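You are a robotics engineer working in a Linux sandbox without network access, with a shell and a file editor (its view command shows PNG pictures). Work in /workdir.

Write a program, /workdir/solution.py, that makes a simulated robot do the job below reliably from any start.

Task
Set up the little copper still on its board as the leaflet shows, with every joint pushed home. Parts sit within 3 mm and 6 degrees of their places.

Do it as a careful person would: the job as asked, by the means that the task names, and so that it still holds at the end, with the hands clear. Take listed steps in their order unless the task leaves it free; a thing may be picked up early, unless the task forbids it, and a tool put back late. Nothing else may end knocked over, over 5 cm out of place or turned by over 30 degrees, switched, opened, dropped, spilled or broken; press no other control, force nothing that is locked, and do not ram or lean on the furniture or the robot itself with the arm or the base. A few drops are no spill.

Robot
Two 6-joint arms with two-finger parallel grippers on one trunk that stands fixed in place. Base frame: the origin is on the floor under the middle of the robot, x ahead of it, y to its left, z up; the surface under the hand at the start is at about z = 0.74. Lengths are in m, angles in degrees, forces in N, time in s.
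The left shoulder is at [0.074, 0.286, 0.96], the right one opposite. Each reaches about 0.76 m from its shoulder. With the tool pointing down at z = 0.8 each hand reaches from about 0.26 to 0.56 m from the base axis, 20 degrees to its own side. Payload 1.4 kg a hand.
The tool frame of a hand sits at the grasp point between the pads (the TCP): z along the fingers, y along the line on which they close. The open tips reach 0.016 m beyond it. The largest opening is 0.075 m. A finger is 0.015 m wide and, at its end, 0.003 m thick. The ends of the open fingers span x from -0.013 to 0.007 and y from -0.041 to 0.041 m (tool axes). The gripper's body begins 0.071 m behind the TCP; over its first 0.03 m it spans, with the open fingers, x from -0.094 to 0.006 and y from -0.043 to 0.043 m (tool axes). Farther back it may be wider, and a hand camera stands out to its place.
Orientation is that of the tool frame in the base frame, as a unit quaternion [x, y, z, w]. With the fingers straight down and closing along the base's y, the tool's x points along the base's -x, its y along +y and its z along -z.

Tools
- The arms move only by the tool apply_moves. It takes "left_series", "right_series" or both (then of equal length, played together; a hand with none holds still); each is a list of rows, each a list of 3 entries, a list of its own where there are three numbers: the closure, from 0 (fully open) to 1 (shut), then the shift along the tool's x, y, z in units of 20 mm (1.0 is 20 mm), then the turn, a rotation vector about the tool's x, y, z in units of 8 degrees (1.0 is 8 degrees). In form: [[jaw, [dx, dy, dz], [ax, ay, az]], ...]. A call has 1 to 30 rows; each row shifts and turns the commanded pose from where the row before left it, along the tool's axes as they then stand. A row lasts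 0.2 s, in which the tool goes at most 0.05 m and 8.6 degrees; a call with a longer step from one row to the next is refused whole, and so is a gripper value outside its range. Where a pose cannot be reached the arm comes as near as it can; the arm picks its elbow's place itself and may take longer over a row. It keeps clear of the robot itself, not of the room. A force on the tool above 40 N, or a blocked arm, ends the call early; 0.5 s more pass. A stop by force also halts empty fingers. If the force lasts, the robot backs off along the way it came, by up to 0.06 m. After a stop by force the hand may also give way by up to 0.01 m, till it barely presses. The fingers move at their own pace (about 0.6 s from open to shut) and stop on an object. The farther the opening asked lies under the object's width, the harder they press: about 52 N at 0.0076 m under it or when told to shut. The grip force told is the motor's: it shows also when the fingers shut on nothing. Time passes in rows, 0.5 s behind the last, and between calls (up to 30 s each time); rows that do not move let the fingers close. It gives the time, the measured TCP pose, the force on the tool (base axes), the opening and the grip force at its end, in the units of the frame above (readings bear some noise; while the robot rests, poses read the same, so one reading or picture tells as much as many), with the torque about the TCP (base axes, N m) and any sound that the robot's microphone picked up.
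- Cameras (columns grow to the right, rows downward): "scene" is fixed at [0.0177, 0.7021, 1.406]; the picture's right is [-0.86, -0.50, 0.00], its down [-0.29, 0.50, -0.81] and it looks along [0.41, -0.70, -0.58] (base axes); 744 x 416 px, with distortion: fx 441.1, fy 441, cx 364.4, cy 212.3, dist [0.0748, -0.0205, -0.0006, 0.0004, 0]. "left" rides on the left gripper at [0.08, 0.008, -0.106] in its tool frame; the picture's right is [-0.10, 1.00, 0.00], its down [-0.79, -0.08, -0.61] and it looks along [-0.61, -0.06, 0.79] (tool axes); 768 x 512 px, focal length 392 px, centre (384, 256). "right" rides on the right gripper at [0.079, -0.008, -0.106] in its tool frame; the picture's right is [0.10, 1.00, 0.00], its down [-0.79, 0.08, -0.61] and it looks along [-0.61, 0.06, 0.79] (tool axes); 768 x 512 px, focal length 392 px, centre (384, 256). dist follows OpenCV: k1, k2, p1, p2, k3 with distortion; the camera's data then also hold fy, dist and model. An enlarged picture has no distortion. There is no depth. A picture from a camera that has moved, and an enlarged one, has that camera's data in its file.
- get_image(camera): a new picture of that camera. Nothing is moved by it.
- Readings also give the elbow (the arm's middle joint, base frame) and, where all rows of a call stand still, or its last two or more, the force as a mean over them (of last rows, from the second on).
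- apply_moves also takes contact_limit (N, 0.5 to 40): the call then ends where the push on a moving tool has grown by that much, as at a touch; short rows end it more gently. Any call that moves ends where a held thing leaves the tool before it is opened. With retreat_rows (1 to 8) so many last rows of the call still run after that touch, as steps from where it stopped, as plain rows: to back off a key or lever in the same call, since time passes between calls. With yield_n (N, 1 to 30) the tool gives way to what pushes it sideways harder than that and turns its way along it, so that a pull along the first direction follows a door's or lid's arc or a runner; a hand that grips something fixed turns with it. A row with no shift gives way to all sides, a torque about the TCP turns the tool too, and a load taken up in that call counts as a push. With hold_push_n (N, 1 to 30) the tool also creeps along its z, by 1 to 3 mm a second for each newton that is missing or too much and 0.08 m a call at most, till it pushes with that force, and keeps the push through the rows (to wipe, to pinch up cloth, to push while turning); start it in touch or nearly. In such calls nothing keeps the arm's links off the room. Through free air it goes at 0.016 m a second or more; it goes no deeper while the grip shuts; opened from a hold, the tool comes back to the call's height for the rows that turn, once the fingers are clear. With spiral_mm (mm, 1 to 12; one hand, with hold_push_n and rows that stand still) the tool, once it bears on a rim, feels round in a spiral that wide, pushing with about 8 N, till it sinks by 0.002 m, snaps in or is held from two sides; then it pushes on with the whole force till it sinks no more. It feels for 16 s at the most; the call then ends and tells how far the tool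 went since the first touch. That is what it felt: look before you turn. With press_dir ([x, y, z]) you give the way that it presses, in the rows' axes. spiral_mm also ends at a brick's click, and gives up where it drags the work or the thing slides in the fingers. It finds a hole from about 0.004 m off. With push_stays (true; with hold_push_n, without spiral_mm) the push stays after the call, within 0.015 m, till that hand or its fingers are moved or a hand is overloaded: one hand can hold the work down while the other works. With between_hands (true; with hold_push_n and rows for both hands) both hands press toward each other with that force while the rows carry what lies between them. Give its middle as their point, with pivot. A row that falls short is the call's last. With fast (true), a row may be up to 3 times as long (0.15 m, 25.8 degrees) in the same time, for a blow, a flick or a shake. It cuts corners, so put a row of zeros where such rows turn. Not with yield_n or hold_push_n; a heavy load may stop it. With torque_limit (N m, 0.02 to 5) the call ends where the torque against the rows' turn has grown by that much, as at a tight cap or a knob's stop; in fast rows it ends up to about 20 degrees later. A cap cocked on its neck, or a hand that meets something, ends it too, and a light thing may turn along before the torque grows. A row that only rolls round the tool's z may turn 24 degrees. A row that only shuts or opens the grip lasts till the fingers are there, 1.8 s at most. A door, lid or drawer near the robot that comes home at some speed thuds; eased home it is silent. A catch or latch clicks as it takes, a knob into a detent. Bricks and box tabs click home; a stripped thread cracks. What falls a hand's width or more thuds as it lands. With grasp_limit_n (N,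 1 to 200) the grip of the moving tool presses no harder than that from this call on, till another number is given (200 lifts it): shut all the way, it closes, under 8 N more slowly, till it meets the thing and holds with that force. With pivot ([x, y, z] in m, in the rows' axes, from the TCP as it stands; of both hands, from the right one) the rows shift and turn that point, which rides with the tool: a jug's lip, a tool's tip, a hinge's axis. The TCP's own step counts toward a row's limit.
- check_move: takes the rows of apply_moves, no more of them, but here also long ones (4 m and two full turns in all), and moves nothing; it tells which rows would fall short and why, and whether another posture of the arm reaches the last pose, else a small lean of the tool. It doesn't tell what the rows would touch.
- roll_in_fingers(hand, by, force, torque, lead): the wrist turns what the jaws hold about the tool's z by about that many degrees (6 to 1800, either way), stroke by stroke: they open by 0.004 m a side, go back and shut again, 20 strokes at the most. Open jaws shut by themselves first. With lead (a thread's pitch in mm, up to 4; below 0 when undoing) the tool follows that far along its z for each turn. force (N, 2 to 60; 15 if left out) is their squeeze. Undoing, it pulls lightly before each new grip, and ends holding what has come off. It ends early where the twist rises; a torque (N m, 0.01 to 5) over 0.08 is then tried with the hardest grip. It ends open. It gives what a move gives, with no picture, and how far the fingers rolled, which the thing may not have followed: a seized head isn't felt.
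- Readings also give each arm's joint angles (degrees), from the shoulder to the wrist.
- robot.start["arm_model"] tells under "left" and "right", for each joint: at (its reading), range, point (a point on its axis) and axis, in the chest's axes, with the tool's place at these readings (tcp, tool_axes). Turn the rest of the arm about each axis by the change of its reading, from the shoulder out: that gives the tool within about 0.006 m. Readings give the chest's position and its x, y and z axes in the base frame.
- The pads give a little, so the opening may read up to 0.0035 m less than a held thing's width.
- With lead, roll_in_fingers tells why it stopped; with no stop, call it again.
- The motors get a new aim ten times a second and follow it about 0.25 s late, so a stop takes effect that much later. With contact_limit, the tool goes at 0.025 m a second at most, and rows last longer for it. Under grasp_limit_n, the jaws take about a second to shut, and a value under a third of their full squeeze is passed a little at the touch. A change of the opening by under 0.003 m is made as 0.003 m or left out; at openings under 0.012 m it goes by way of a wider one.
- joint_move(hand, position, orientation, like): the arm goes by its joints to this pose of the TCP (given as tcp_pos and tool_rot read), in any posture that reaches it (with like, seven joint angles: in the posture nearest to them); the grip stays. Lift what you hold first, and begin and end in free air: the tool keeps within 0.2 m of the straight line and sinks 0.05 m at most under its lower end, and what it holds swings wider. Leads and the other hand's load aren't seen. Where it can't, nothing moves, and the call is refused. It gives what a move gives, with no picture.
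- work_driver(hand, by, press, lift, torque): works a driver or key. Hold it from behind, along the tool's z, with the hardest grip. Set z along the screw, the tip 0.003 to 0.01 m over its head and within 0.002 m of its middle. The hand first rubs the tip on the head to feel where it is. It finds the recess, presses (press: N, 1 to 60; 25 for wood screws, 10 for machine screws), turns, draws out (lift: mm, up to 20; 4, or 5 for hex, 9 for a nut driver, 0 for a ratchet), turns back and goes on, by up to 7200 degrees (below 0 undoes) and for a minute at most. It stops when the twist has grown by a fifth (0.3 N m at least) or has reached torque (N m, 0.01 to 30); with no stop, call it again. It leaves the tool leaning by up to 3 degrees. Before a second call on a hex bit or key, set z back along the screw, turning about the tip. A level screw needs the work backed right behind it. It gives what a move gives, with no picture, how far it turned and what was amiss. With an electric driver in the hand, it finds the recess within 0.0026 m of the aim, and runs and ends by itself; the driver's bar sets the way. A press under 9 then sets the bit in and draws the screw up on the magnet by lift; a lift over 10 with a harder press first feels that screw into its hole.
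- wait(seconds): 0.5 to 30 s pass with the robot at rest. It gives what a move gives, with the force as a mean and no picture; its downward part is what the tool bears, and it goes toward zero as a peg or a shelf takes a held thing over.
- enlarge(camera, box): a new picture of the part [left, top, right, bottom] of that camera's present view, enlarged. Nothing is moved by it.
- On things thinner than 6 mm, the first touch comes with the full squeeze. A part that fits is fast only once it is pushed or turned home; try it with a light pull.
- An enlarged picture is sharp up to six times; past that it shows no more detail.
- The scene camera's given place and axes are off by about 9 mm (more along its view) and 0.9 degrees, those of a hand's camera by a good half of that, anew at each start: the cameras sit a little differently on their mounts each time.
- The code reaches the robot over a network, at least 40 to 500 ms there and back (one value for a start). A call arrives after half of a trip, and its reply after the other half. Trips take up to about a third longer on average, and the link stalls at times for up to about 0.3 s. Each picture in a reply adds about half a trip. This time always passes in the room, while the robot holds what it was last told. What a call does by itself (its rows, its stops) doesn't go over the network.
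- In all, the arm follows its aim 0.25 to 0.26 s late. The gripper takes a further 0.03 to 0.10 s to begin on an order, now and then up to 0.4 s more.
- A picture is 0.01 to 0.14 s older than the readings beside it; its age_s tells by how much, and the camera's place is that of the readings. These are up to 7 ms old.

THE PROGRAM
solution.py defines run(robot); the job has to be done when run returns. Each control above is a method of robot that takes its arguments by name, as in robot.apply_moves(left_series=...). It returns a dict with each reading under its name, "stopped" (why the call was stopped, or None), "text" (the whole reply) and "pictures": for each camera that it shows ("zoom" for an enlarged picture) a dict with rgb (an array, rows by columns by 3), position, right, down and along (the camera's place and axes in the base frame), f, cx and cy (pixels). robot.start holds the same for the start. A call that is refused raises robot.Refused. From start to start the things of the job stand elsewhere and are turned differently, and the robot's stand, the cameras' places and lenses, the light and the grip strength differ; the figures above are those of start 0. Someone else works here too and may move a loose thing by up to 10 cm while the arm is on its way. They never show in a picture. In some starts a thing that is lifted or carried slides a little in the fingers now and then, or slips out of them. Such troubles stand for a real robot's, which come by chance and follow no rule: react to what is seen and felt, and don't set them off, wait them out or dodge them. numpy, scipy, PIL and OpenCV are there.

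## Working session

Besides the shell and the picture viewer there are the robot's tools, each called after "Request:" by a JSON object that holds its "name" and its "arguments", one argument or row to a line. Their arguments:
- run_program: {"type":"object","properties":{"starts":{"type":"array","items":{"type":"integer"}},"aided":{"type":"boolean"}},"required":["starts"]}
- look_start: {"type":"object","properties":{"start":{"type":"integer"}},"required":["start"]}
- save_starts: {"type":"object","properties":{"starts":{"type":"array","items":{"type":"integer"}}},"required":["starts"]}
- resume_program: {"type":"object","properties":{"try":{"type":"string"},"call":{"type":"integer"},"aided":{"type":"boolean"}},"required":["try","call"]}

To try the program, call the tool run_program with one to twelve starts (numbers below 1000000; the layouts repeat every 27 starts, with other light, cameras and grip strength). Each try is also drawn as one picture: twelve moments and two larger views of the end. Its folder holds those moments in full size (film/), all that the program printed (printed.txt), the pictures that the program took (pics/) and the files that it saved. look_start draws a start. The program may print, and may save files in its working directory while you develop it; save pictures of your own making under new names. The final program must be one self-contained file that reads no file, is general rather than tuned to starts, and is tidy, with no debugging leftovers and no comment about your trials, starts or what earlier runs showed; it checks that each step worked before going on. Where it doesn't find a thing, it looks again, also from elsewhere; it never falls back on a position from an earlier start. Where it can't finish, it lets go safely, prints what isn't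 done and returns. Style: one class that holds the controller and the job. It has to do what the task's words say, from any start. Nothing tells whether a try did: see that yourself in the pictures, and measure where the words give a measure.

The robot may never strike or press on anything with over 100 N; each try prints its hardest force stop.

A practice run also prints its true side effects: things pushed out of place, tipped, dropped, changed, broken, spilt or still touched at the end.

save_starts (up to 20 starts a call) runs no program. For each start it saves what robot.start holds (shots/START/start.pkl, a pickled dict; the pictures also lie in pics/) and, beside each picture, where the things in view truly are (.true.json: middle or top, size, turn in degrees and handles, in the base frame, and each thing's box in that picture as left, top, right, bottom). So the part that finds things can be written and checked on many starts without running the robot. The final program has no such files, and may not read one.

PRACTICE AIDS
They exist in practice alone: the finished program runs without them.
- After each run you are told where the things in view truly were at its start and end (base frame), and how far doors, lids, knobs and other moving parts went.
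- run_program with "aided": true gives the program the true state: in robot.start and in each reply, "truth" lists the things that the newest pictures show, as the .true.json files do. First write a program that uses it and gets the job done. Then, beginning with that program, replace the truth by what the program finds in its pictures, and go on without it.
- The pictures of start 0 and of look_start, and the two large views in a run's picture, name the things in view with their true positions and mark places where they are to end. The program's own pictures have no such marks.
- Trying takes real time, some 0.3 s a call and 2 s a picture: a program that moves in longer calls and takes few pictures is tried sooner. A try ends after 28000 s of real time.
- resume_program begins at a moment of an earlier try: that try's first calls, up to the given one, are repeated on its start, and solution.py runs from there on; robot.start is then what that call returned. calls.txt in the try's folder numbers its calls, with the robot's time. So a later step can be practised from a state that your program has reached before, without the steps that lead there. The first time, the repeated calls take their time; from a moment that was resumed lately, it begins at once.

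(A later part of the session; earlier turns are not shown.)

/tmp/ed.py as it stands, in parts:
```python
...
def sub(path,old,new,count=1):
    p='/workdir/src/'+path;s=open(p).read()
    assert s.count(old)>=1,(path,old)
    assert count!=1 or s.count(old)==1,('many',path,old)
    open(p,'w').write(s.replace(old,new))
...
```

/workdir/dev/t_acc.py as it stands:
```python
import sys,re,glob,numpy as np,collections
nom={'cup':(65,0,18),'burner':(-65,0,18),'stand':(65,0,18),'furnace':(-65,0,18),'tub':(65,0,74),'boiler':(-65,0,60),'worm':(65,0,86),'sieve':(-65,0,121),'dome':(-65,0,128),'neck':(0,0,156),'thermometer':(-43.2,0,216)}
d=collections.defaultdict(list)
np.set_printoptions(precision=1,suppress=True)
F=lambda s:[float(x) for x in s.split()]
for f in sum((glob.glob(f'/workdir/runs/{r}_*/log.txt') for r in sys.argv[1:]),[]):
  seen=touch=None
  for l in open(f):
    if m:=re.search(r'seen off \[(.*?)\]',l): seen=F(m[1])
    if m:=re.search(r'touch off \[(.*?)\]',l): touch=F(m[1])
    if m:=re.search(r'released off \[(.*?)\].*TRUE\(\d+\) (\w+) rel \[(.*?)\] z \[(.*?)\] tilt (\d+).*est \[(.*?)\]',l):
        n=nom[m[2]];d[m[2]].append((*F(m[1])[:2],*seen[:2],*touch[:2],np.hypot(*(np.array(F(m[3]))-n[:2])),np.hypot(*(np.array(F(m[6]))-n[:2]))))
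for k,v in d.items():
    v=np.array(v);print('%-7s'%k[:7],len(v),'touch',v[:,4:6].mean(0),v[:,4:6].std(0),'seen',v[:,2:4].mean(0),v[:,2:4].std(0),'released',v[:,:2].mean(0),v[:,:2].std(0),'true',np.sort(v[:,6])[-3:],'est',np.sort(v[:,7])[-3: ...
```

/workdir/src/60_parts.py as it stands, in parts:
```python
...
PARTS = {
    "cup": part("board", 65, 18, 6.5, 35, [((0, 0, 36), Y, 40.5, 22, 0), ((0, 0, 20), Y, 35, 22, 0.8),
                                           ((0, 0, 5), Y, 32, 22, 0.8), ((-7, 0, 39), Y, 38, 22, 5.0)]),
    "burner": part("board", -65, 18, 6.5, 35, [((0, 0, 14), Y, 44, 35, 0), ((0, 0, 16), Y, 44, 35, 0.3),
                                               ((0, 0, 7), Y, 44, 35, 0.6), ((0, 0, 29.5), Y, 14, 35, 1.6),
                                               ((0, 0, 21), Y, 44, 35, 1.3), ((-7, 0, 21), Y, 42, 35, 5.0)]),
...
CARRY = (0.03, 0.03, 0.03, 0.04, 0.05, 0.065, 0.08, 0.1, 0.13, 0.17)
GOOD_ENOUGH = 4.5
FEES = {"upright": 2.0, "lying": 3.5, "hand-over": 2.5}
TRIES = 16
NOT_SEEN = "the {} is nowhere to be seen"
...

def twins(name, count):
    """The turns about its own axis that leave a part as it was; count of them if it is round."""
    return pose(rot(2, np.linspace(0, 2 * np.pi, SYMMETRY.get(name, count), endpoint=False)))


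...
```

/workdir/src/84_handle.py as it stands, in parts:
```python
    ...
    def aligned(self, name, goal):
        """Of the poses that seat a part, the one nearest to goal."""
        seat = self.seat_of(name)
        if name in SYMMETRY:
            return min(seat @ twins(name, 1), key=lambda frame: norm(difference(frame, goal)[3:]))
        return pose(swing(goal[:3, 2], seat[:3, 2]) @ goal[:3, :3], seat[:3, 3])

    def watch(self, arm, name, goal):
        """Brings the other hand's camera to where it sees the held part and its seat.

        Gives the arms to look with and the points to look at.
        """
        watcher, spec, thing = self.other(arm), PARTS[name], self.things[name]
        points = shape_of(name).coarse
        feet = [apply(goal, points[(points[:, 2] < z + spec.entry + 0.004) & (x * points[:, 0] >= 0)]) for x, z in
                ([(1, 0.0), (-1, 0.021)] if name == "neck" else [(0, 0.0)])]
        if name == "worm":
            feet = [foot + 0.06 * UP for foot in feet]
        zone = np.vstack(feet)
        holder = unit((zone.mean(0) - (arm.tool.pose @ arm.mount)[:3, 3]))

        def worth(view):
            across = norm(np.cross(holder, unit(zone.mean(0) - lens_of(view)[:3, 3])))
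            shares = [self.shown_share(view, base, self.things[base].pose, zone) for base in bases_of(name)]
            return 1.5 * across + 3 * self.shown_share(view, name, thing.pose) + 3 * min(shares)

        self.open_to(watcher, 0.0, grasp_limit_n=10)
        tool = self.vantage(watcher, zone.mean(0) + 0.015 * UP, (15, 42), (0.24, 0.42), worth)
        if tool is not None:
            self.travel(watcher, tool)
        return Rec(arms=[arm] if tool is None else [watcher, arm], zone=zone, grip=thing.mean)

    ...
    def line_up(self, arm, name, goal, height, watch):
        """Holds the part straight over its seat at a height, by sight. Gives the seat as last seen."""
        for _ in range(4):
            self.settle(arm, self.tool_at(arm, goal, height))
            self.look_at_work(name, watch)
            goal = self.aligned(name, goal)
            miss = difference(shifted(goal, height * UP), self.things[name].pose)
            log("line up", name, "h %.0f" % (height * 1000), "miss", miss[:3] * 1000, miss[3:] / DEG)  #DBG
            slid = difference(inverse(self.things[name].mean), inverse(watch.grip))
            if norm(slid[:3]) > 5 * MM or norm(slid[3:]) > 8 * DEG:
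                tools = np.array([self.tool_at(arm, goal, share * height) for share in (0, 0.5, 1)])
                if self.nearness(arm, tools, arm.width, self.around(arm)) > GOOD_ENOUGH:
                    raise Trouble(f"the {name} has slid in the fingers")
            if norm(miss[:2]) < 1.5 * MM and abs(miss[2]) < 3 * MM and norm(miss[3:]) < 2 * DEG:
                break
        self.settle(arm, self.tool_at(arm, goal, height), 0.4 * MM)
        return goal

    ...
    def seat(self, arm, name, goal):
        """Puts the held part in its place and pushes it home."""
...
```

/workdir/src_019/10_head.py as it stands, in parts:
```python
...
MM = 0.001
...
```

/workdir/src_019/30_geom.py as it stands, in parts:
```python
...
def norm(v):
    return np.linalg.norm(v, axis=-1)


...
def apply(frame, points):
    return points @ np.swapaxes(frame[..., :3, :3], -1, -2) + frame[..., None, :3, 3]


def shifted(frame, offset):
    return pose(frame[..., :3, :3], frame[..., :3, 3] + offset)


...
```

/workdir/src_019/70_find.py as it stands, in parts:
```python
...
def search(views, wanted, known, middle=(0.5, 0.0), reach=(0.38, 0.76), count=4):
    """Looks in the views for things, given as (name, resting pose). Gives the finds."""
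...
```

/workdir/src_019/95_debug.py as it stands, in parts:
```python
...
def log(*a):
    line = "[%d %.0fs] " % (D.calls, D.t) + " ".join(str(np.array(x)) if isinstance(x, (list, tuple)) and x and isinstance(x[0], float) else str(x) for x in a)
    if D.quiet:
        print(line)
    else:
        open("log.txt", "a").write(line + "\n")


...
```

```bash
cd /workdir/dev; python3 t_acc.py 017 019; cat ../src/95_debug.py; cat sum.sh l.sh
```

```text
cup     15 touch [0. 0.] [0.5 0.6] seen [0.4 0.2] [0.8 0.9] released [ 0.2 -0. ] [0.5 0.4] true [1.5 1.8 1.9] est [0.9 0.9 1. ]
burner  15 touch [ 0.  -0.1] [0.6 0.9] seen [ 0.3 -0.1] [1.  1.1] released [ 0.3 -0.1] [0.6 0.5] true [1.4 1.5 1.5] est [0.9 0.9 0.9]
stand   14 touch [ 0.3 -0.1] [0.3 0.5] seen [ 0.2 -0.2] [0.6 1. ] released [0.3 0.1] [0.4 0.4] true [1.2 1.3 1.3] est [0.8 0.9 0.9]
furnace 14 touch [-0.4  0.6] [0.4 1.1] seen [-0.6  0.4] [0.9 1.1] released [-0.   0.2] [0.5 0.6] true [1.2 1.2 1.5] est [1.  1.  1.1]
tub     14 touch [ 0.3 -0.1] [0.8 0.7] seen [ 0.1 -0. ] [0.6 1. ] released [0.2 0. ] [0.4 0.6] true [1.4 1.5 1.7] est [1.2 1.2 1.4]
boiler  14 touch [-0.   0.2] [0.8 0.8] seen [-0.1  0.1] [0.7 0.9] released [ 0.2 -0.2] [0.4 0.8] true [1.2 1.3 1.5] est [1.5 1.6 1.8]
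worm    14 touch [-0.1 -0.1] [0.7 0.5] seen [0.1 0.3] [0.9 0.6] released [0.3 0.3] [0.3 0.3] true [1.8 1.9 2.2] est [1.6 2.1 2.2]
sieve   14 touch [-0.4  0.3] [0.6 0.8] seen [-0.2 -0.1] [0.7 0.9] released [-0.  -0.1] [0.4 0.5] true [2.  2.2 2.5] est [1.7 1.8 2.2]
dome    14 touch [0.3 0.1] [0.6 0.6] seen [0.5 0.3] [0.9 0.7] released [0.4 0.1] [0.5 0.4] true [2.1 2.2 2.5] est [2.  2.3 2.6]
neck    14 touch [ 0.2 -0.1] [0.6 0.6] seen [ 0.5 -0.1] [0.8 0.9] released [ 0.4 -0.1] [0.3 0.4] true [1.4 2.  2.2] est [1.7 1.7 2.6]
thermom 13 touch [0.5 0.2] [0.6 0.8] seen [0.5 0.1] [0.8 0.9] released [0.3 0. ] [0.2 0.2] true [2.2 2.5 2.8] est [2.  2.3 3.1]
#DBG<
import os, pickle, time, traceback
np.set_printoptions(precision=2, suppress=True, linewidth=200)
NAMES = {'still board': 'board', 'spirit burner': 'burner', 'iron furnace': 'furnace', 'copper boiler': 'boiler', 'herb sieve': 'sieve', 'copper dome': 'dome', 'tasting cup': 'cup', 'tub stand': 'stand', 'cooling tub': 'tub', 'copper worm': 'worm', 'swan neck': 'neck', 'thermometer': 'thermometer', 'pipe holder': 'pipe holder', 'thermometer holder': 'block', 'leaflet': 'leaflet'}
D = Rec(calls=0, truth={}, t=0, looks=0, tape=[], quiet=False, draw=True, t0=time.time(), pics=0, push=[])


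def log(*a):
    line = "[%d %.0fs] " % (D.calls, D.t) + " ".join(str(np.array(x)) if isinstance(x, (list, tuple)) and x and isinstance(x[0], float) else str(x) for x in a)
    if D.quiet:
        print(line)
    else:
        open("log.txt", "a").write(line + "\n")


def dbg_call(B, control, arguments, reply):
    D.calls += 1
    D.t = reply.get("t", D.t)
    for t in reply.get("truth") or []:
        if t["centre"][1] > -0.8 or t["name"] != "leaflet":
            D.truth[NAMES.get(t["name"], t["name"])] = dict(t, call=D.calls)
    if not D.quiet:
        D.tape.append((control, {k: v for k, v in arguments.items() if "series" not in k},
                       {**{k: v for k, v in reply.items() if k != "pictures"},
                        "pictures": {c: {k: v for k, v in p.items() if k != "rgb"} for c, p in (reply.get("pictures") or {}).items()}}))
    extra = [l for l in reply["text"].splitlines() if not l.startswith(("t:", "left_", "right_", "chest", "truth", "picture", "left joints", "right joints", "stops so far", "stopped in"))]
    if control in ("apply_moves", "wait") and (reply["stopped"] or extra):
        log("   call", control, {k: v for k, v in arguments.items() if "series" not in k}, "stopped:", (reply["stopped"] or "")[:110], "|", " / ".join(extra)[:400])


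def dbg_draw(view, things, scale=1.0):
    im = np.uint8(255 * (view.image[..., ::-1] / np.float32(65280)) ** 0.75)
    im[view.hidden > 0] = im[view.hidden > 0] // 2 + np.uint8([0, 0, 40])
    im = cv2.resize(im, None, fx=scale, fy=scale, interpolation=cv2.INTER_CUBIC)
    near = {n: b for n, b in things.items() if in_sight(view, n, b.pose)}
    for n, b in near.items():
        e = visible_edges(view, n, b.pose, [(m, c.pose, 2e-4) for m, c in near.items() if m != n])
        if len(e.index):
            for p, r in zip((edges_in_view(view, e, b.pose)[0] + .5) * scale - .5, e.rim):
                cv2.circle(im, tuple(int(v) for v in np.round(p * 16)), 11, (0, 255, 0) if r else (255, 0, 255), -1, cv2.LINE_AA, 4)
    return im


def dbg_tile(ims, cols, out):
    w, h = max(i.shape[1] for i in ims), max(i.shape[0] for i in ims)
    W = np.zeros((h * ((len(ims) + cols - 1) // cols), w * cols, 3), np.uint8)
    for k, i in enumerate(ims):
        W[k // cols * h:k // cols * h + i.shape[0], k % cols * w:k % cols * w + i.shape[1]] = i
    cv2.imwrite(out, W, [cv2.IMWRITE_JPEG_QUALITY, 85])


def dbg_truth(B, name):
    t, b = D.truth.get(name), D.truth.get("board")
    if not t or not b:
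        return ""
    rel = rot(2, -b["yaw"] * DEG) @ (np.array(t["centre"]) - b["centre"]) * 1000
    est = ""
    if name in B.things:
        c = apply(inverse(B.things["board"].pose) @ B.things[name].pose, shape_of(name).middle[None])[0] * 1000
        est = " est %s lean %.1f" % (c[:2], lean_of(B.things[name].pose) / DEG)
    return "TRUE(%d) %s rel %s z %s tilt %s yaw %s%s" % (t["call"], name, rel[:2], (np.array(t["foot_top_z"]) - .74) * 1000, t["tilt"], t["yaw"], est)


def dbg_look(B, arms, views, things, support):
    D.looks += 1
    text = " ".join("%s:%.0f/%.2f" % (n[:4], *backing(support, n)) for n in things if backing(support, n)[0] > 20)
    log("look %d" % D.looks, [a.hand for a in arms], text)
    for a in arms:
        d = difference(a.tool.pose, a.tool.mean)
        log("     ", a.hand, "surprise", d[:3] * 1000, d[3:] / DEG, "F", a.force, "w %.1f" % (a.width * 1000))
        if a.holds:
            th = B.things[a.holds]
            d = difference(inverse(a.tool.pose) @ th.pose, th.mean)
            log("      grip change", d[:3] * 1000, d[3:] / DEG, "sd", np.sqrt(np.diag(th.cov))[:3] * 1000, np.sqrt(np.diag(th.cov))[3:] / DEG, dbg_truth(B, a.holds))
    if D.draw:
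        dbg_tile([dbg_draw(v, things) for v in views], 2 if len(views) > 1 else 1, "look%03d.jpg" % D.looks)


def dbg_plan(B, name, best):
    t0, t1 = B.things[name].pose @ best.twin @ best.grasp.frame, best.goal @ best.grasp.frame
    log("plan", name, best.arm.hand, best.to, "cost %.2f" % best.cost, "grasp", best.grasp.middle * 1000, "w %.0f" % (best.grasp.width * 1000), "pad", apply(inverse(best.grasp.frame), best.grasp.middle[None])[0] * 1000,
        "tilt %.0f" % (np.arccos(-t0[2, 2]) / DEG), "q", backward(best.arm.hand, t0)[0].round(2) / DEG // 1, "->", backward(best.arm.hand, t1)[0] / DEG // 1, "goal", best.goal[:3, 3], "lean %.0f" % (lean_of(best.goal) / DEG))


def dbg_way(B, arm, planner, q):
    if arm.holds:
        h = B.heights(arm, q) * 1000
        log("way", arm.holds, planner.__name__, len(q), "heights", h[np.linspace(0, len(q) - 1, 9).astype(int)].astype(int))


def dbg_examined(B, views, find):
    D.looks += 1
    log("examined", find.name, "%.2f/%.0f" % (find.support, find.length), "picture", D.looks, middle_of(find.name, find.pose) * 1000, "lean %.0f" % (lean_of(find.pose) / DEG), D.truth.get(find.name, {}).get("centre"), D.truth.get(find.name, {}).get("tilt"))
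    if D.draw and views:
        dbg_tile([dbg_draw(v, {**B.known(), find.name: body(find.pose)}) for v in views[:6]], 2, "look%03d.jpg" % D.looks)


def dbg_survey(B, views):
    if D.draw:
        dbg_tile([dbg_draw(v, {**B.things, **{n: body(f) for n, f in B.bulk}}, 0.66) for v in views], 4, "survey.jpg")
    log("missing", [n for n in [*PARTS, *FIXTURES] if n not in B.things], "lost", B.lost)


def dbg_height(B, name, goal):
    d = difference(B.things[name].pose, B.aligned(name, goal))
    return "off %s %s" % (d[:3] * 1000, d[3:] / DEG)


def dbg_save(B, name):
    if not D.quiet:
        log("===== %s (resume at call %d)" % (name, D.calls))
        pickle.dump(({k: v for k, v in vars(B).items() if k != "robot"}, D.truth, D.calls, D.looks), open("state_%s.pkl" % name, "wb"))


def dbg_resume(B):
    if "RESUME" not in globals():
        return False
    import base64, zlib
    state, D.truth, D.calls, D.looks = pickle.loads(zlib.decompress(base64.b64decode(RESUME)))
    vars(B).update(state)
    return True


def dbg_run(B):
    try:
        B.work()
    except Exception:
        log(traceback.format_exc())
        print(traceback.format_exc()[-600:])
    print("; ".join(l.split("] ", 1)[1].strip()[8:90] for l in open("log.txt") if "TROUBLE" in l)[:700])
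    log("end; real %.0f s, cpu %.0f s" % (time.time() - D.t0, time.process_time()))
    pickle.dump((D.tape, {k: v for k, v in B.robot.start.items() if k != "pictures"}, {c: {k: v for k, v in p.items() if k != "rgb"} for c, p in B.robot.start["pictures"].items()}), open("tape.pkl", "wb"))
#DBG>
#!/bin/bash
# sum.sh run [width]: troubles and notable events of all starts of a run
for d in /workdir/runs/$1_*; do echo "== $(basename $d) $(tail -1 $d/log.txt | cut -c1-60)"
grep -E "TROUBLE|REFOUND|Traceback|Error|passed its limit|blocked|out of reach|heard| plan \w+ \w+ (hand|table)" $d/log.txt | sed -E 's/ +/ /g; s/\[ /[/g; s/call apply_moves//; s/stopped: stopped in //; s/ grasp \[.*goal/ goal/; s/out of reach, approached as far as the arm can//' | cut -c1-${2:-150} | head -${3:-14}; done
#!/bin/bash
# l.sh run part [pattern]
awk -v p="$2" '/=====/{on=($4==p)} on' /workdir/runs/$1/log.txt | grep -E "${3:-.}" | sed -E 's/ +/ /g; s/\[ /[/g; s/stopped: stopped in //; s/the force on the tool changed.*/touch/' | cut -c1-${W:-200}
```

```bash
cd /workdir; cat src/50_arm.py
```

```text
# ---------------------------------------------------------------- arms

SIDE = {"left": 1, "right": -1}
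OTHER = {"left": "right", "right": "left"}
JOINT_LOW = np.array([-148, -88, 2, -88, 2, -118]) * DEG
JOINT_HIGH = np.array([173, 118, 175, 88, 178, 118]) * DEG
UPPER_ARM, FOREARM, ELBOW_SET = 0.264, np.hypot(0.245, 0.06), np.arctan2(0.06, 0.245)
WRIST_LINK = 0.074
WRIST_TO_TCP = np.array([0.044, 0.0, 0.1663])
TOOL_AHEAD = np.array([[0.0, 0, 1], [0, 1, 0], [-1, 0, 0]])
FOLDED = np.array([0, -15, 80, 70, 90, 0]) * DEG
PARKED = np.array([-55, -10, 90, 70, 90, 0]) * DEG
FULL_OPENING = 0.075
FAR = 0.03
LOCAL_ERROR = spread(0.55 * MM, 0.13 * DEG)
HAND_BALLS = MM * np.array(
    [(x, y, -73, 19) for x in (-81, -57, -33, -9) for y in (-30, -10, 10, 30)] + [(-82, 0, -95, 24)]
    + [(-44, 0, z, 37) for z in (-105, -135)] + [(x, 0, -121, 13) for x in (0, 20, 40, 60)]
    + [(83, y, -116, 22) for y in (-13, 13)], float)
LINK_BALLS = np.array([(t, 0.05) for t in np.arange(0, 1.01, 0.2)] + [(t, 0.045) for t in np.arange(1.2, 2.01, 0.2)]
                      + [(2.5, 0.042), (3, 0.042), (4, 0.045)])


def arm_foot(hand):
    return np.array([0.06, 0.3 * SIDE[hand], 0.96])


def bearing(hand, point):
    """Direction and distance of a point, in plan, from the foot of an arm."""
    offset = np.asarray(point)[..., :2] - arm_foot(hand)[:2]
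    return np.arctan2(offset[..., 1], offset[..., 0]), norm(offset)


def tool_axes(heading, tilt, roll=0.0):
    """The tool leaning by tilt from straight down, its fingers toward heading."""
    return rot(2, heading) @ rot(1, np.pi / 2 - tilt) @ TOOL_AHEAD @ rot(2, roll)


def forward(hand, q):
    """For joint angles q: the tool's pose, and the places of shoulder, elbow, forearm end, wrist and wrist motor."""
    side = SIDE[hand]
    plane = rot(2, -side * q[..., 0])
    fore = q[..., 1] + q[..., 2] - ELBOW_SET
    pitch = q[..., 1] + q[..., 2] + q[..., 3] - np.pi / 2
    joints = [arm_foot(hand) + 0.02 * plane[..., 0]]
    for length, angle in ((UPPER_ARM, q[..., 1]), (FOREARM, fore), (WRIST_LINK, pitch + np.pi / 2), (0.06, pitch)):
        joints.append(joints[-1] + length * (np.sin(angle)[..., None] * plane[..., 0] + np.cos(angle)[..., None] * UP))
    axes = plane @ rot(1, pitch) @ rot(2, side * (q[..., 4] - np.pi / 2)) @ rot(0, -side * q[..., 5]) @ TOOL_AHEAD
    return pose(axes, joints[3] + axes @ WRIST_TO_TCP), np.stack(joints, -2)


def backward(hand, tool):
    """Joint angles for tool poses, and the room (radians) left to the nearest limit; below 0 is out of reach."""
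    side = SIDE[hand]
    wrist = tool[..., :3, 3] - tool[..., :3, :3] @ WRIST_TO_TCP - arm_foot(hand)
    heading = np.arctan2(wrist[..., 1], wrist[..., 0])
    a = rot(2, -heading) @ tool[..., :3, :3] @ TOOL_AHEAD.T
    pitch = wrap(np.arctan2(-a[..., 2, 0], a[..., 0, 0]) - np.pi / 2) + np.pi / 2
    sway, roll = np.arcsin(np.clip(a[..., 1, 0], -1, 1)), np.arctan2(-a[..., 1, 2], a[..., 1, 1])
    x = norm(wrist[..., :2]) - 0.02 - WRIST_LINK * np.cos(pitch)
    z = wrist[..., 2] + WRIST_LINK * np.sin(pitch)
    cos = (x * x + z * z - UPPER_ARM ** 2 - FOREARM ** 2) / (2 * UPPER_ARM * FOREARM)
    bend = np.arccos(np.clip(cos, -1, 1))
    upper = np.arctan2(x, z) - np.arctan2(FOREARM * np.sin(bend), UPPER_ARM + FOREARM * np.cos(bend))
    elbow = bend + ELBOW_SET
    q = np.stack([-side * heading, upper, elbow, pitch - upper - elbow + np.pi / 2, np.pi / 2 + side * sway, -side * roll], -1)
    room = np.minimum(q - JOINT_LOW, JOINT_HIGH - q).min(-1)
    room = np.minimum(room, np.minimum(bend / 3, (70 * DEG - abs(sway))))
    room = np.minimum(room, (norm(wrist[..., :2]) - 0.05) * 5)
    return q, np.where(abs(cos) < 1, room, -1.0)


def fault_slopes(hand, q):
    """How far the tool is off its reading for each of an arm's possible faults, at their likely size."""
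    tool, joints = forward(hand, q)
    tip, foot, axes = tool[..., :3, 3], arm_foot(hand), np.moveaxis(tool[..., :3, :3], -1, 0)
    shoulder, elbow, forearm, wrist, motor = np.moveaxis(joints, -2, 0)
    across = rot(2, -SIDE[hand] * q[..., 0])[..., 1]
    hinges = [(UP, foot, 0.5), (across, shoulder, 1.0), (across, elbow, 0.6), (across, forearm, 2.6),
              (unit(motor - wrist), wrist, 1.5), (axes[2], wrist, 1.6)]
    hinges += [(axis, foot, 0.8) for axis in np.eye(3)] + [(axis, tip, 0.4) for axis in axes]
    slides = [(axis, 7.0) for axis in np.eye(3)] + [(axis, 2.5) for axis in axes]
    columns = [np.concatenate([np.cross(axis, tip - point), axis + 0 * tip], -1) * size * DEG for axis, point, size in hinges]
    columns += [np.concatenate([axis + 0 * tip, 0 * tip], -1) * size * MM for axis, size in slides]
    return np.stack(columns, -1)


def likeness(q, spell, sightings):
    """How much of the error that the faults leave unexplained a posture shares with sighted ones.

    A spell is a time with the same load, in which the error is more alike.
    """
    apart = (np.square(q[..., None, :] - np.reshape([s.q for s in sightings], (-1, 6))) * (1, 1, 1, 1, 1, 0.3)).sum(-1)
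    return np.exp(-apart / 0.5) * np.array([1 + 2 * (s.spell == spell) for s in sightings])


def learn_faults(arm):
    """Regresses the arm's error on all the sightings of its true pose."""
    if arm.sightings:
        arm.slopes = np.vstack([fault_slopes(arm.hand, s.q) for s in arm.sightings])
        alike = np.array([likeness(s.q, s.spell, arm.sightings) for s in arm.sightings])
        noise = block_diag(*[s.noise for s in arm.sightings])
        arm.gain = np.linalg.inv(arm.slopes @ arm.slopes.T + np.kron(alike, LOCAL_ERROR) + noise)
        arm.weights = arm.gain @ np.concatenate([s.error for s in arm.sightings])


def pose_error(arm, q):
    """The expected step from the tool's pose as read to its true pose."""
    local = likeness(q, arm.spell, arm.sightings) @ arm.weights.reshape(-1, 6) @ LOCAL_ERROR
    return fault_slopes(arm.hand, q) @ (arm.slopes.T @ arm.weights) + local


def pose_doubt(arm, q):
    slopes = fault_slopes(arm.hand, q)
    shared = slopes @ arm.slopes.T + np.kron(likeness(q, arm.spell, arm.sightings), LOCAL_ERROR)
    return slopes @ slopes.T + 3 * LOCAL_ERROR - shared @ arm.gain @ shared.T + spread(0.6 * MM, 0.15 * DEG)


def sighting(q, spell, reading, tool):
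    """What the pictures alone told of a fitted tool's error."""
    sharp = np.linalg.inv(tool.cov)
    noise = np.linalg.inv(sharp - np.linalg.inv(tool.prior) + np.linalg.inv(spread(0.05, 10 * DEG)))
    error = difference(tool.mean, reading) + noise @ sharp @ difference(tool.pose, tool.mean)
    return Rec(q=q, spell=spell, error=error, noise=noise + spread(0.25 * MM, 0.07 * DEG))


def true_tool(arm, q):
    return nudged(forward(arm.hand, q)[0], pose_error(arm, q))


def order_for(arm, tool):
    """The pose to command so that the tool truly gets to these poses, its joint angles and their room."""
    order = tool
    for _ in range(2):
        order = nudged(tool, -pose_error(arm, backward(arm.hand, order)[0]))
    return (order, *backward(arm.hand, order))


def strain(q, room):
    """A cost for postures near a limit or with a far turned wrist."""
    cost = 2 * np.clip(1 - room / (14 * DEG), 0, 1) ** 2 + 4 * np.clip(1 - room / (2.5 * DEG), 0, 1)
    cost = cost + 0.5 * (q[..., 4] - np.pi / 2) ** 2 + 0.12 * q[..., 5] ** 2
    return np.where((room > 0.3 * DEG) & (abs(q[..., 0]) < 105 * DEG), cost, np.inf)


def hand_pieces(tool, opening):
    """The hand as (shape name, pose) pairs."""
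    return [("finger+", tool @ pose(position=(0, opening / 2, 0))),
            ("finger-", tool @ pose(position=(0, -opening / 2, 0))), ("palm", tool), ("lens", tool)]


@lru_cache(None)
def finger_points():
    points = []
    for z in (16, 13, 9, 5, 0, -6, -12, -19, -26, -33, -41, -49, -58):
        back, front, inner, outer = (np.interp(-z, -np.array(FINGER)[:, 0], column) for column in np.array(FINGER).T[1:])
        across = np.linspace(back, front, 2 + int((front - back) / (6 if z > -10 else 12)))
        points += [(x, y, z) for x in across for y in (inner, outer)]
    return np.array(points) * MM


def hand_balls(opening):
    """The hand as balls in the tool's frame, rows of x, y, z and radius; those of the fingers are points."""
    finger = np.c_[finger_points() + (0, opening / 2, 0), np.zeros(len(finger_points()))]
    return np.vstack([HAND_BALLS, finger, finger * (1, -1, 1, 1)])


def link_balls(hand, q):
    """The arm's links as balls: first those of the upper arm."""
    joints = forward(hand, q)[1]
    share = np.array([np.interp(LINK_BALLS[:, 0], range(5), column) for column in np.eye(5)]).T
    centres = share @ joints
    return np.concatenate([centres, np.broadcast_to(LINK_BALLS[:, 1:], centres.shape[:-1] + (1,))], -1)


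def arm_balls(hand, q, tool, opening, every):
    """A whole arm as balls, with only some of the fingers' points."""
    fingers = hand_balls(opening)[len(HAND_BALLS)::every]
    return np.concatenate([placed_balls(tool, np.vstack([HAND_BALLS, fingers])), link_balls(hand, q)], -2)


def placed_balls(frames, balls):
    centres = apply(frames, balls[:, :3])
    return np.concatenate([centres, np.broadcast_to(balls[:, 3:], centres.shape[:-1] + (1,))], -1)


def gap_to_things(balls, things):
    """The least gap (up to FAR) between each set of balls and the things, which are (name, pose) pairs."""
    flat = balls.reshape(-1, 4)
    gap, low, high = np.full(len(flat), FAR), flat[:, :3].min(0), flat[:, :3].max(0)
    for name, frame in things:
        shape = shape_of(name)
        middle = apply(frame, shape.middle[None])[0]
        if norm(middle - np.clip(middle, low, high)) < shape.radius + FAR + flat[:, 3].max():
            local = apply(inverse(frame), flat[:, :3])
            near = np.flatnonzero(np.maximum(shape.low - local, local - shape.high).max(1) < FAR + flat[:, 3])
            if len(near):
                gap[near] = np.minimum(gap[near], distance(shape, local[near]) - flat[near, 3])
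    return gap.reshape(balls.shape[:-1]).min(-1)


def gap_to_table(balls):
    return (balls[..., 2] - balls[..., 3]).min(-1) - TABLE_Z


def gap_between(balls, others):
    """The least gap between each set of balls and the matching set of others."""
    gap = np.inf
    for ball in np.moveaxis(others[..., None, :], -3, 0):
        offset = balls[..., :3] - ball[..., :3]
        gap = np.minimum(gap, (np.sqrt(dot(offset, offset)) - balls[..., 3] - ball[..., 3]).min(-1))
    return gap


def hand_mask(view, opening, margin):
    """The pixels of a hand camera's view that its own hand covers."""
    mask = np.zeros(view.size[::-1], np.uint8)
    for name, frame in hand_pieces(view.carrier.pose, opening)[:2]:
        for piece in SHAPES[name]:
            cover(view, mask, apply(frame, np.array(piece[1]) * MM))
    for half, front in ((opening / MM / 2 + 25, -58), (52, -66)):
        palm = [(x, y, z) for x in (-96, 6) for y in (-half, half) for z in (-85, front)]
        cover(view, mask, apply(view.carrier.pose, np.array(palm) * MM))
    return np.uint8(cv2.distanceTransform(1 - mask, cv2.DIST_L2, 3) <= margin * view.f / 0.11)


def reachable(hand, q):
    again, room = backward(hand, forward(hand, q)[0])
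    return (room > 0) & (norm(again - q) < DEG)


def displaced(hand, q, offsets):
    """The postures that have the tool shifted by offsets; where that is out of reach, only the shoulder lifts."""
    moved, room = backward(hand, shifted(forward(hand, q)[0], offsets))
    return np.where(room[..., None] > 2 * DEG, moved, q - 2.2 * offsets[..., 2:] * np.eye(6)[1])


def through(postures):
    """Closely spaced postures on the straight legs through some."""
    legs = [np.linspace(a, b, 2 + int((abs(b - a).max() + norm(b[:3] - a[:3])) / (3 * DEG)))[1:]
            for a, b in zip(postures, postures[1:])]
    return np.vstack([postures[0], *legs])


def free_nodes(hand, ends, groups, test):
    """The two ends, and of the groups of postures those that can be reached and pass the test."""
    nodes = np.vstack(groups)
    nodes = nodes[reachable(hand, nodes)]
    return np.vstack([ends, nodes[test(nodes)]])


def shortest_way(nodes, test, weights):
    """Postures that pass the test along a way over some of the nodes, from the first to the second, or None.

    The way is short, the more so near nodes of great weight. Legs that run near a failed posture are tried later.
    """
    scale = (1, 1, 1, 0.5, 0.5, 0.3)
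    lengths, passed = norm((nodes[:, None] - nodes) * scale), np.eye(len(nodes), dtype=bool)
    costs = (lengths + lengths ** 2 + 0.05) * (weights[:, None] + weights)
    for _ in range(300):
        reach, before = dijkstra(costs, indices=1, return_predecessors=True)
        if np.isinf(reach[0]):
            break
        path = [0]
        while path[-1] != 1:
            path.append(before[path[-1]])
        for a, b in zip(path, path[1:]):
            leg = through(nodes[[a, b]])[1:]
            if not passed[a, b] and len(failed := leg[~test(leg)]):
                away = norm((nodes - failed[len(failed) // 2]) * scale)
                costs[((away[:, None] + away - lengths) * lengths < 0.008) & ~passed] *= 1.5
                costs[a, b] = costs[b, a] = 0
                break
            passed[a, b] = passed[b, a] = True
        else:
            return through(nodes[path])
    return None


def rows_for(poses, jaw):
    """The rows of apply_moves that lead through commanded poses."""
    steps = inverse(poses[:-1]) @ poses[1:]
    return [[jaw, (step[:3, 3] / 0.02).tolist(), (rotvec(step[:3, :3]) / (8 * DEG)).tolist()] for step in steps]


def between(start, end, count):
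    """Poses on the straight way from start to end, without start."""
    return nudged(start, np.outer(np.arange(1, count + 1) / count, difference(end, start)))


def paced(poses, pace, ease):
    """Poses, one for each row, along a way: no step is over pace, and the first and last steps are shorter."""
    steps = [difference(b, a) for a, b in zip(poses, poses[1:])]
    effort = np.r_[0, np.cumsum([max(norm(s[:3]) / pace, norm(s[3:]) / min(7 * DEG, 5 * pace), 1e-9) for s in steps])]
    count = int(np.ceil(effort[-1] + 2 * ease))
    speed = np.minimum(np.minimum(np.arange(1, count + 1), np.arange(count, 0, -1)) / (ease + 1), 1)
    at = np.interp(np.cumsum(speed) / speed.sum() * effort[-1], effort, np.arange(len(poses)))
    index = np.minimum(at.astype(int), len(steps) - 1)
    return np.concatenate([poses[:1], nudged(poses[index], np.array(steps)[index] * (at - index)[:, None])])
```

```bash
cd /workdir/dev; cat > t_touch.py <<'E'
import sys,re,glob,numpy as np,collections
d=collections.defaultdict(list)
F=lambda s:[float(x) for x in s.split()]
for f in sum((glob.glob(f'/workdir/runs/{r}_*/log.txt') for r in sys.argv[1:]),[]):
  name=None
  for l in open(f):
    if m:=re.search(r'line up (\w+)',l): name=m[1]
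    if m:=re.search(r'touch off \[(.*?)\]',l): touch=F(m[1])
    if m:=re.search(r'seen off \[(.*?)\]',l): d[name].append((touch[2],F(m[1])[2],np.hypot(*touch[:2])))
for k,v in d.items():
    v=np.array(v);print('%-7s'%k[:7],len(v),'touch h',np.sort(v[:,0])[-5:],'seen h',np.sort(v[:,1])[-4:],'xy',np.sort(v[:,2])[-3:].round(1))
E
python3 t_touch.py 015 017 019; sed -n 1,84p ../src/20_shapes.py
```

```text
cup     21 touch h [0.08 0.13 0.16 0.2  1.63] seen h [1.56 2.23 2.59 4.31] xy [1.5 1.6 2.3]
burner  19 touch h [0.17 0.24 0.36 0.67 3.42] seen h [0.91 0.92 1.09 2.15] xy [1.8 1.9 1.9]
stand   18 touch h [-0.14  0.14  0.17  0.53  1.02] seen h [0.65 1.03 1.24 2.27] xy [0.9 1.  1.3]
furnace 18 touch h [-0.47 -0.44 -0.31  0.26  0.67] seen h [0.37 0.68 0.68 0.69] xy [1.9 2.  2.1]
tub     18 touch h [0.28 0.5  0.97 1.44 6.44] seen h [1.59 1.83 2.04 2.17] xy [1.1 1.8 2.8]
boiler  18 touch h [0.33 0.39 0.59 0.76 1.37] seen h [1.31 1.68 2.12 2.31] xy [1.5 1.7 2. ]
worm    24 touch h [-0.14  0.28  0.31  7.84  9.39] seen h [1.06 1.09 3.08 9.16] xy [2.2 6.8 7.5]
sieve   19 touch h [0.8  0.84 0.94 1.3  1.46] seen h [1.61 2.27 2.31 4.75] xy [1.4 1.4 1.5]
dome    18 touch h [0.15 0.16 0.25 0.26 0.3 ] seen h [0.59 0.71 1.69 2.5 ] xy [1.4 1.5 1.5]
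neck    19 touch h [ 0.39  0.4   0.41  0.44 16.09] seen h [ 1.3   1.6   3.02 18.16] xy [ 3.   6.6 14.9]
thermom 15 touch h [-0.1  -0.07  0.09  0.54  0.63] seen h [1.3  1.93 2.72 3.  ] xy [1.6 1.6 2.1]

# Shapes, in mm, with the origin under the middle of the foot. A lathe is (centre, outline as
# radius and height, rounding of its edges); a box is (low corner, high corner, rounding).
SHAPES = {
    "board": [
        ("box", (-128, -62, 0), (128, 62, 16.6), 1.8),
        ("lathe", (-65, 0), [(52.1, 16), (52.1, 24.5), (49.4, 24.5), (48, 22.7), (48, 16)], 0.3),
        ("lathe", (-65, 0), [(26.1, 16), (26.1, 24.5), (24.1, 24.5), (22.9, 22.8), (22.9, 16)], 0.3),
        ("lathe", (65, 0), [(20.1, 16), (20.1, 24.5), (18.1, 24.5), (16.9, 22.9), (16.9, 16)], 0.3),
        ("lathe", (27, 0), [(0, 16), (4, 16), (4, 25.7), (2, 28), (0, 28)], 0.3),
        ("lathe", (103, 0), [(0, 16), (4, 16), (4, 25.7), (2, 28), (0, 28)], 0.3)],
    "burner": [
        ("lathe", (0, 0), [(0, 0), (21, 0), (22, 1), (22, 19), (17, 23), (7, 23), (7, 29), (3, 29), (3, 35), (0, 35)], 0.3)],
    "cup": [
        ("lathe", (0, 0), [(0, 0), (15.2, 0), (16, 1), (16, 8), (19.8, 40.4), (20.4, 40.4), (20.4, 42.3), (16.4, 42.3),
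                           (16.4, 40), (13, 4), (0, 4)], 0.4)],
    "furnace": [
        ("lathe", (0, 0), [(44, 0), (46, 0), (47, 1), (47, 46), (51, 46), (51, 52), (46, 52), (44, 50.2)], 0.5)],
    "stand": [
        ("box", (-46, -29, 52), (46, 29, 64), 0.7),
        ("box", (-46, -29, 0), (-30, 29, 52), 0.7),
        ("box", (30, -29, 0), (46, 29, 52), 0.7),
        ("hole", (0, 0), [(20.8, 52), (22, 52), (22, 64), (20.8, 64)], 0.2)],
    "boiler": [
        ("lathe", (0, 0), [(0, 0), (41, 0), (43, 2), (43, 8), (48, 8), (48, 11), (50.2, 17.3), (52.5, 24.3), (53.4, 30.2),
                           (52.3, 36.5), (50.1, 43.6), (47, 48.7), (41.8, 53.4), (35, 58.5), (28, 63), (28, 76), (25, 76),
                           (25, 60.6), (20, 60.6), (20, 58), (48, 40), (40, 4), (0, 4)], 0.4)],
    "tub": [
        ("lathe", (0, 0), [(0, 0), (18.5, 0), (20, 1.5), (20, 7.4), (36.8, 7.4), (36.8, 73.5), (39, 73.5), (39, 76.9),
                           (34, 76.9), (34, 11.3), (5, 11.3), (5, 20.2), (3.3, 21.9), (0, 21.9)], 0.4)],
    "sieve": [
        ("lathe", (0, 0), [(0, 0), (23.2, 0), (24.2, 1), (24.2, 3.3), (23.2, 4.1), (4, 4.1), (4, 18), (7, 18), (7, 31.9),
                           (0, 31.9)], 0.3)],
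    "worm": [
        ("lathe", (0, 0), [(5.5, 0), (18, 0), (18, 12), (5.5, 12)], 0.4),
        ("coil", (0, 0), [(14.5, 16), (22.2, 16), (22.2, 63), (14.5, 63)], 3.5),
        ("lathe", (0, 0), [(0, 67), (10.5, 67), (10.5, 82.2), (8.4, 82.2), (6.5, 80.3), (6.5, 70), (0, 70)], 0.4)],
    "dome": [
        ("lathe", (0, 0), [(21, 0), (23.2, 0), (24.5, 1.3), (24.5, 8), (29, 8), (29, 11), (25, 11), (27.7, 15.2),
                           (29.5, 19.6), (30, 23.6), (29.1, 28.6), (27.6, 33.4), (24.8, 37.6), (19.5, 42), (10.5, 49),
                           (10.5, 61), (8.4, 61), (6.5, 59.1), (6.5, 49), (0, 49), (0, 45), (21, 30)], 0.4)],
    "neck": [
        ("lathe", (-65, 0), [(0, 21), (5, 21), (6, 22), (6, 33), (0, 33)], 0.3),
        ("lathe", (65, 0), [(0, 0), (5, 0), (6, 1), (6, 12), (0, 12)], 0.3),
        ("tube", [(-65, 33), (-65, 43), (-64, 49.5), (-59.8, 53.9), (-53, 54.1), (55.1, 37.6), (61.1, 34.3), (64.3, 28.2),
                  (65, 22), (65, 12)], 6.0),
        ("lathe", (-43.2, 0), [(0, 53), (7, 53), (7, 72.9), (5, 72.9), (3.5, 71.5), (3.5, 60), (0, 60)], 0.3)],
    "thermometer": [
        ("lathe", (0, 0), [(0, 0), (2.4, 0), (3.2, 0.8), (3.2, 13), (15, 13), (15, 24), (0, 24)], 0.5)],
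    "pipe holder": [
        ("box", (-84, -22, 0), (84, 22, 18), 0.7),
        ("box", (-84, -22, 18), (-46, 22, 39), 0.7)],
    "block": [
        ("box", (-18, -18, 0), (18, 18, 18), 0.7),
        ("hole", (0, 0), [(4, 4), (5.5, 4), (5.5, 18), (4, 18)], 0.2)],
    "leaflet": [
        ("hull", [(x, y, z) for x in (-210, 210) for y, z in ((-96, 0), (90, 0), (90, 265), (65, 265))], 0.0)],
    "bottle": [
        ("lathe", (0, 0), [(0, 0), (36, 0), (36, 170), (0, 170)], 1.0)],
    "bottles": [
        ("lathe", centre, [(0, 0), (48, 0), (48, 200), (28, 280), (0, 280)], 1.0) for centre in ((0, 0), (18, 90))],
    "platform": [
        ("box", (-162, -435, 54.5), (162, 435, 117.5), 1.0)],
    "haze": [
        ("lathe", (0, 0), [(0, -300), (130, -300), (130, 85), (0, 85)], 0.0)],
    "unknown": [
        ("box", (150, -900, 0), (900, 900, 100), 0.0),
        ("box", (660, -900, 100), (900, 900, 280), 0.0)],
    "palm": [
        ("box", (-96, -44, -85), (6, 44, -59), 0.0),
        ("box", (-94, -16, -104), (-70, 16, -85), 0.0),
        ("lathe", (-44, 0), [(0, -196), (30, -196), (30, -85), (0, -85)], 0.0)],
    "lens": [
        ("box", (-15, -12, -127), (75, 12, -115), 0.0),
        ("box", (68, -22, -131), (97, 22, -102), 0.0)],
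}

# A finger, in the tool's axes with its pad at y = 0: cross-sections as (z, x back, x front, y inner, y outer).
FINGER = [(16, -6.8, 3.6, 0.0, 2.6), (13, -9.7, 5.0, 0.0, 2.8), (6, -15.7, 5.2, 0.0, 3.8), (-2, -21.7, 5.5, 0.0, 5.1),
          (-12, -29.3, 5.5, 0.3, 6.9), (-22, -37.0, 6.0, 0.7, 10.5), (-32, -51.6, 6.0, 1.0, 14.8),
          (-42, -75.0, 6.0, 1.5, 19.1), (-50, -97.0, 6.0, 2.0, 22.1), (-59, -98.0, 6.0, 2.0, 23.5)]
for _name, _sign in (("finger+", 1), ("finger-", -1)):
    SHAPES[_name] = [("hull", [(x, _sign * y, s[0]) for s in pair for x in s[1:3] for y in s[3:5]], 0.0)
                     for pair in zip(FINGER, FINGER[1:])]
```

```bash
cd /workdir/dev; python3 - <<'E'
from ed import *
sub('60_parts.py','''def twins(name, count):''','''def place_on_board(name):
    return PARTS[name].seat[:3, 3] + place_on_board(PARTS[name].base) if name in PARTS else np.zeros(3)


def twins(name, count):''')
sub('60_parts.py','''GOOD_ENOUGH = 4.5
''','''GOOD_ENOUGH = 4.5
SOCKET_PLAY = 0.7 * MM
''')
sub('84_handle.py','''    def watch(self, arm, name, goal):''','''    def centred(self, name, seat):
        """A seat, shifted within its play toward the part's place over the board, so that the stack does not creep sideways."""
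        back = (apply(self.things["board"].pose, place_on_board(name)[None])[0] - seat[:3, 3]) * (1, 1, 0)
        return shifted(seat, back * SOCKET_PLAY / max(norm(back), SOCKET_PLAY))

    def watch(self, arm, name, goal):''')
sub('84_handle.py','''            goal = self.aligned(name, goal)
            miss =''','''            goal = self.centred(name, self.aligned(name, goal))
            miss =''')
E
python3 build.py; time python3 dry.py 6 15 18 2>&1 | tail -12 | cut -c1-200
```

```text
6 ok 60s ther r4.8
15 ok 38s 
18 ok 44s prm4s; prm3s
real	2m22.775s
user	2m29.832s
sys	0m0.806s
```

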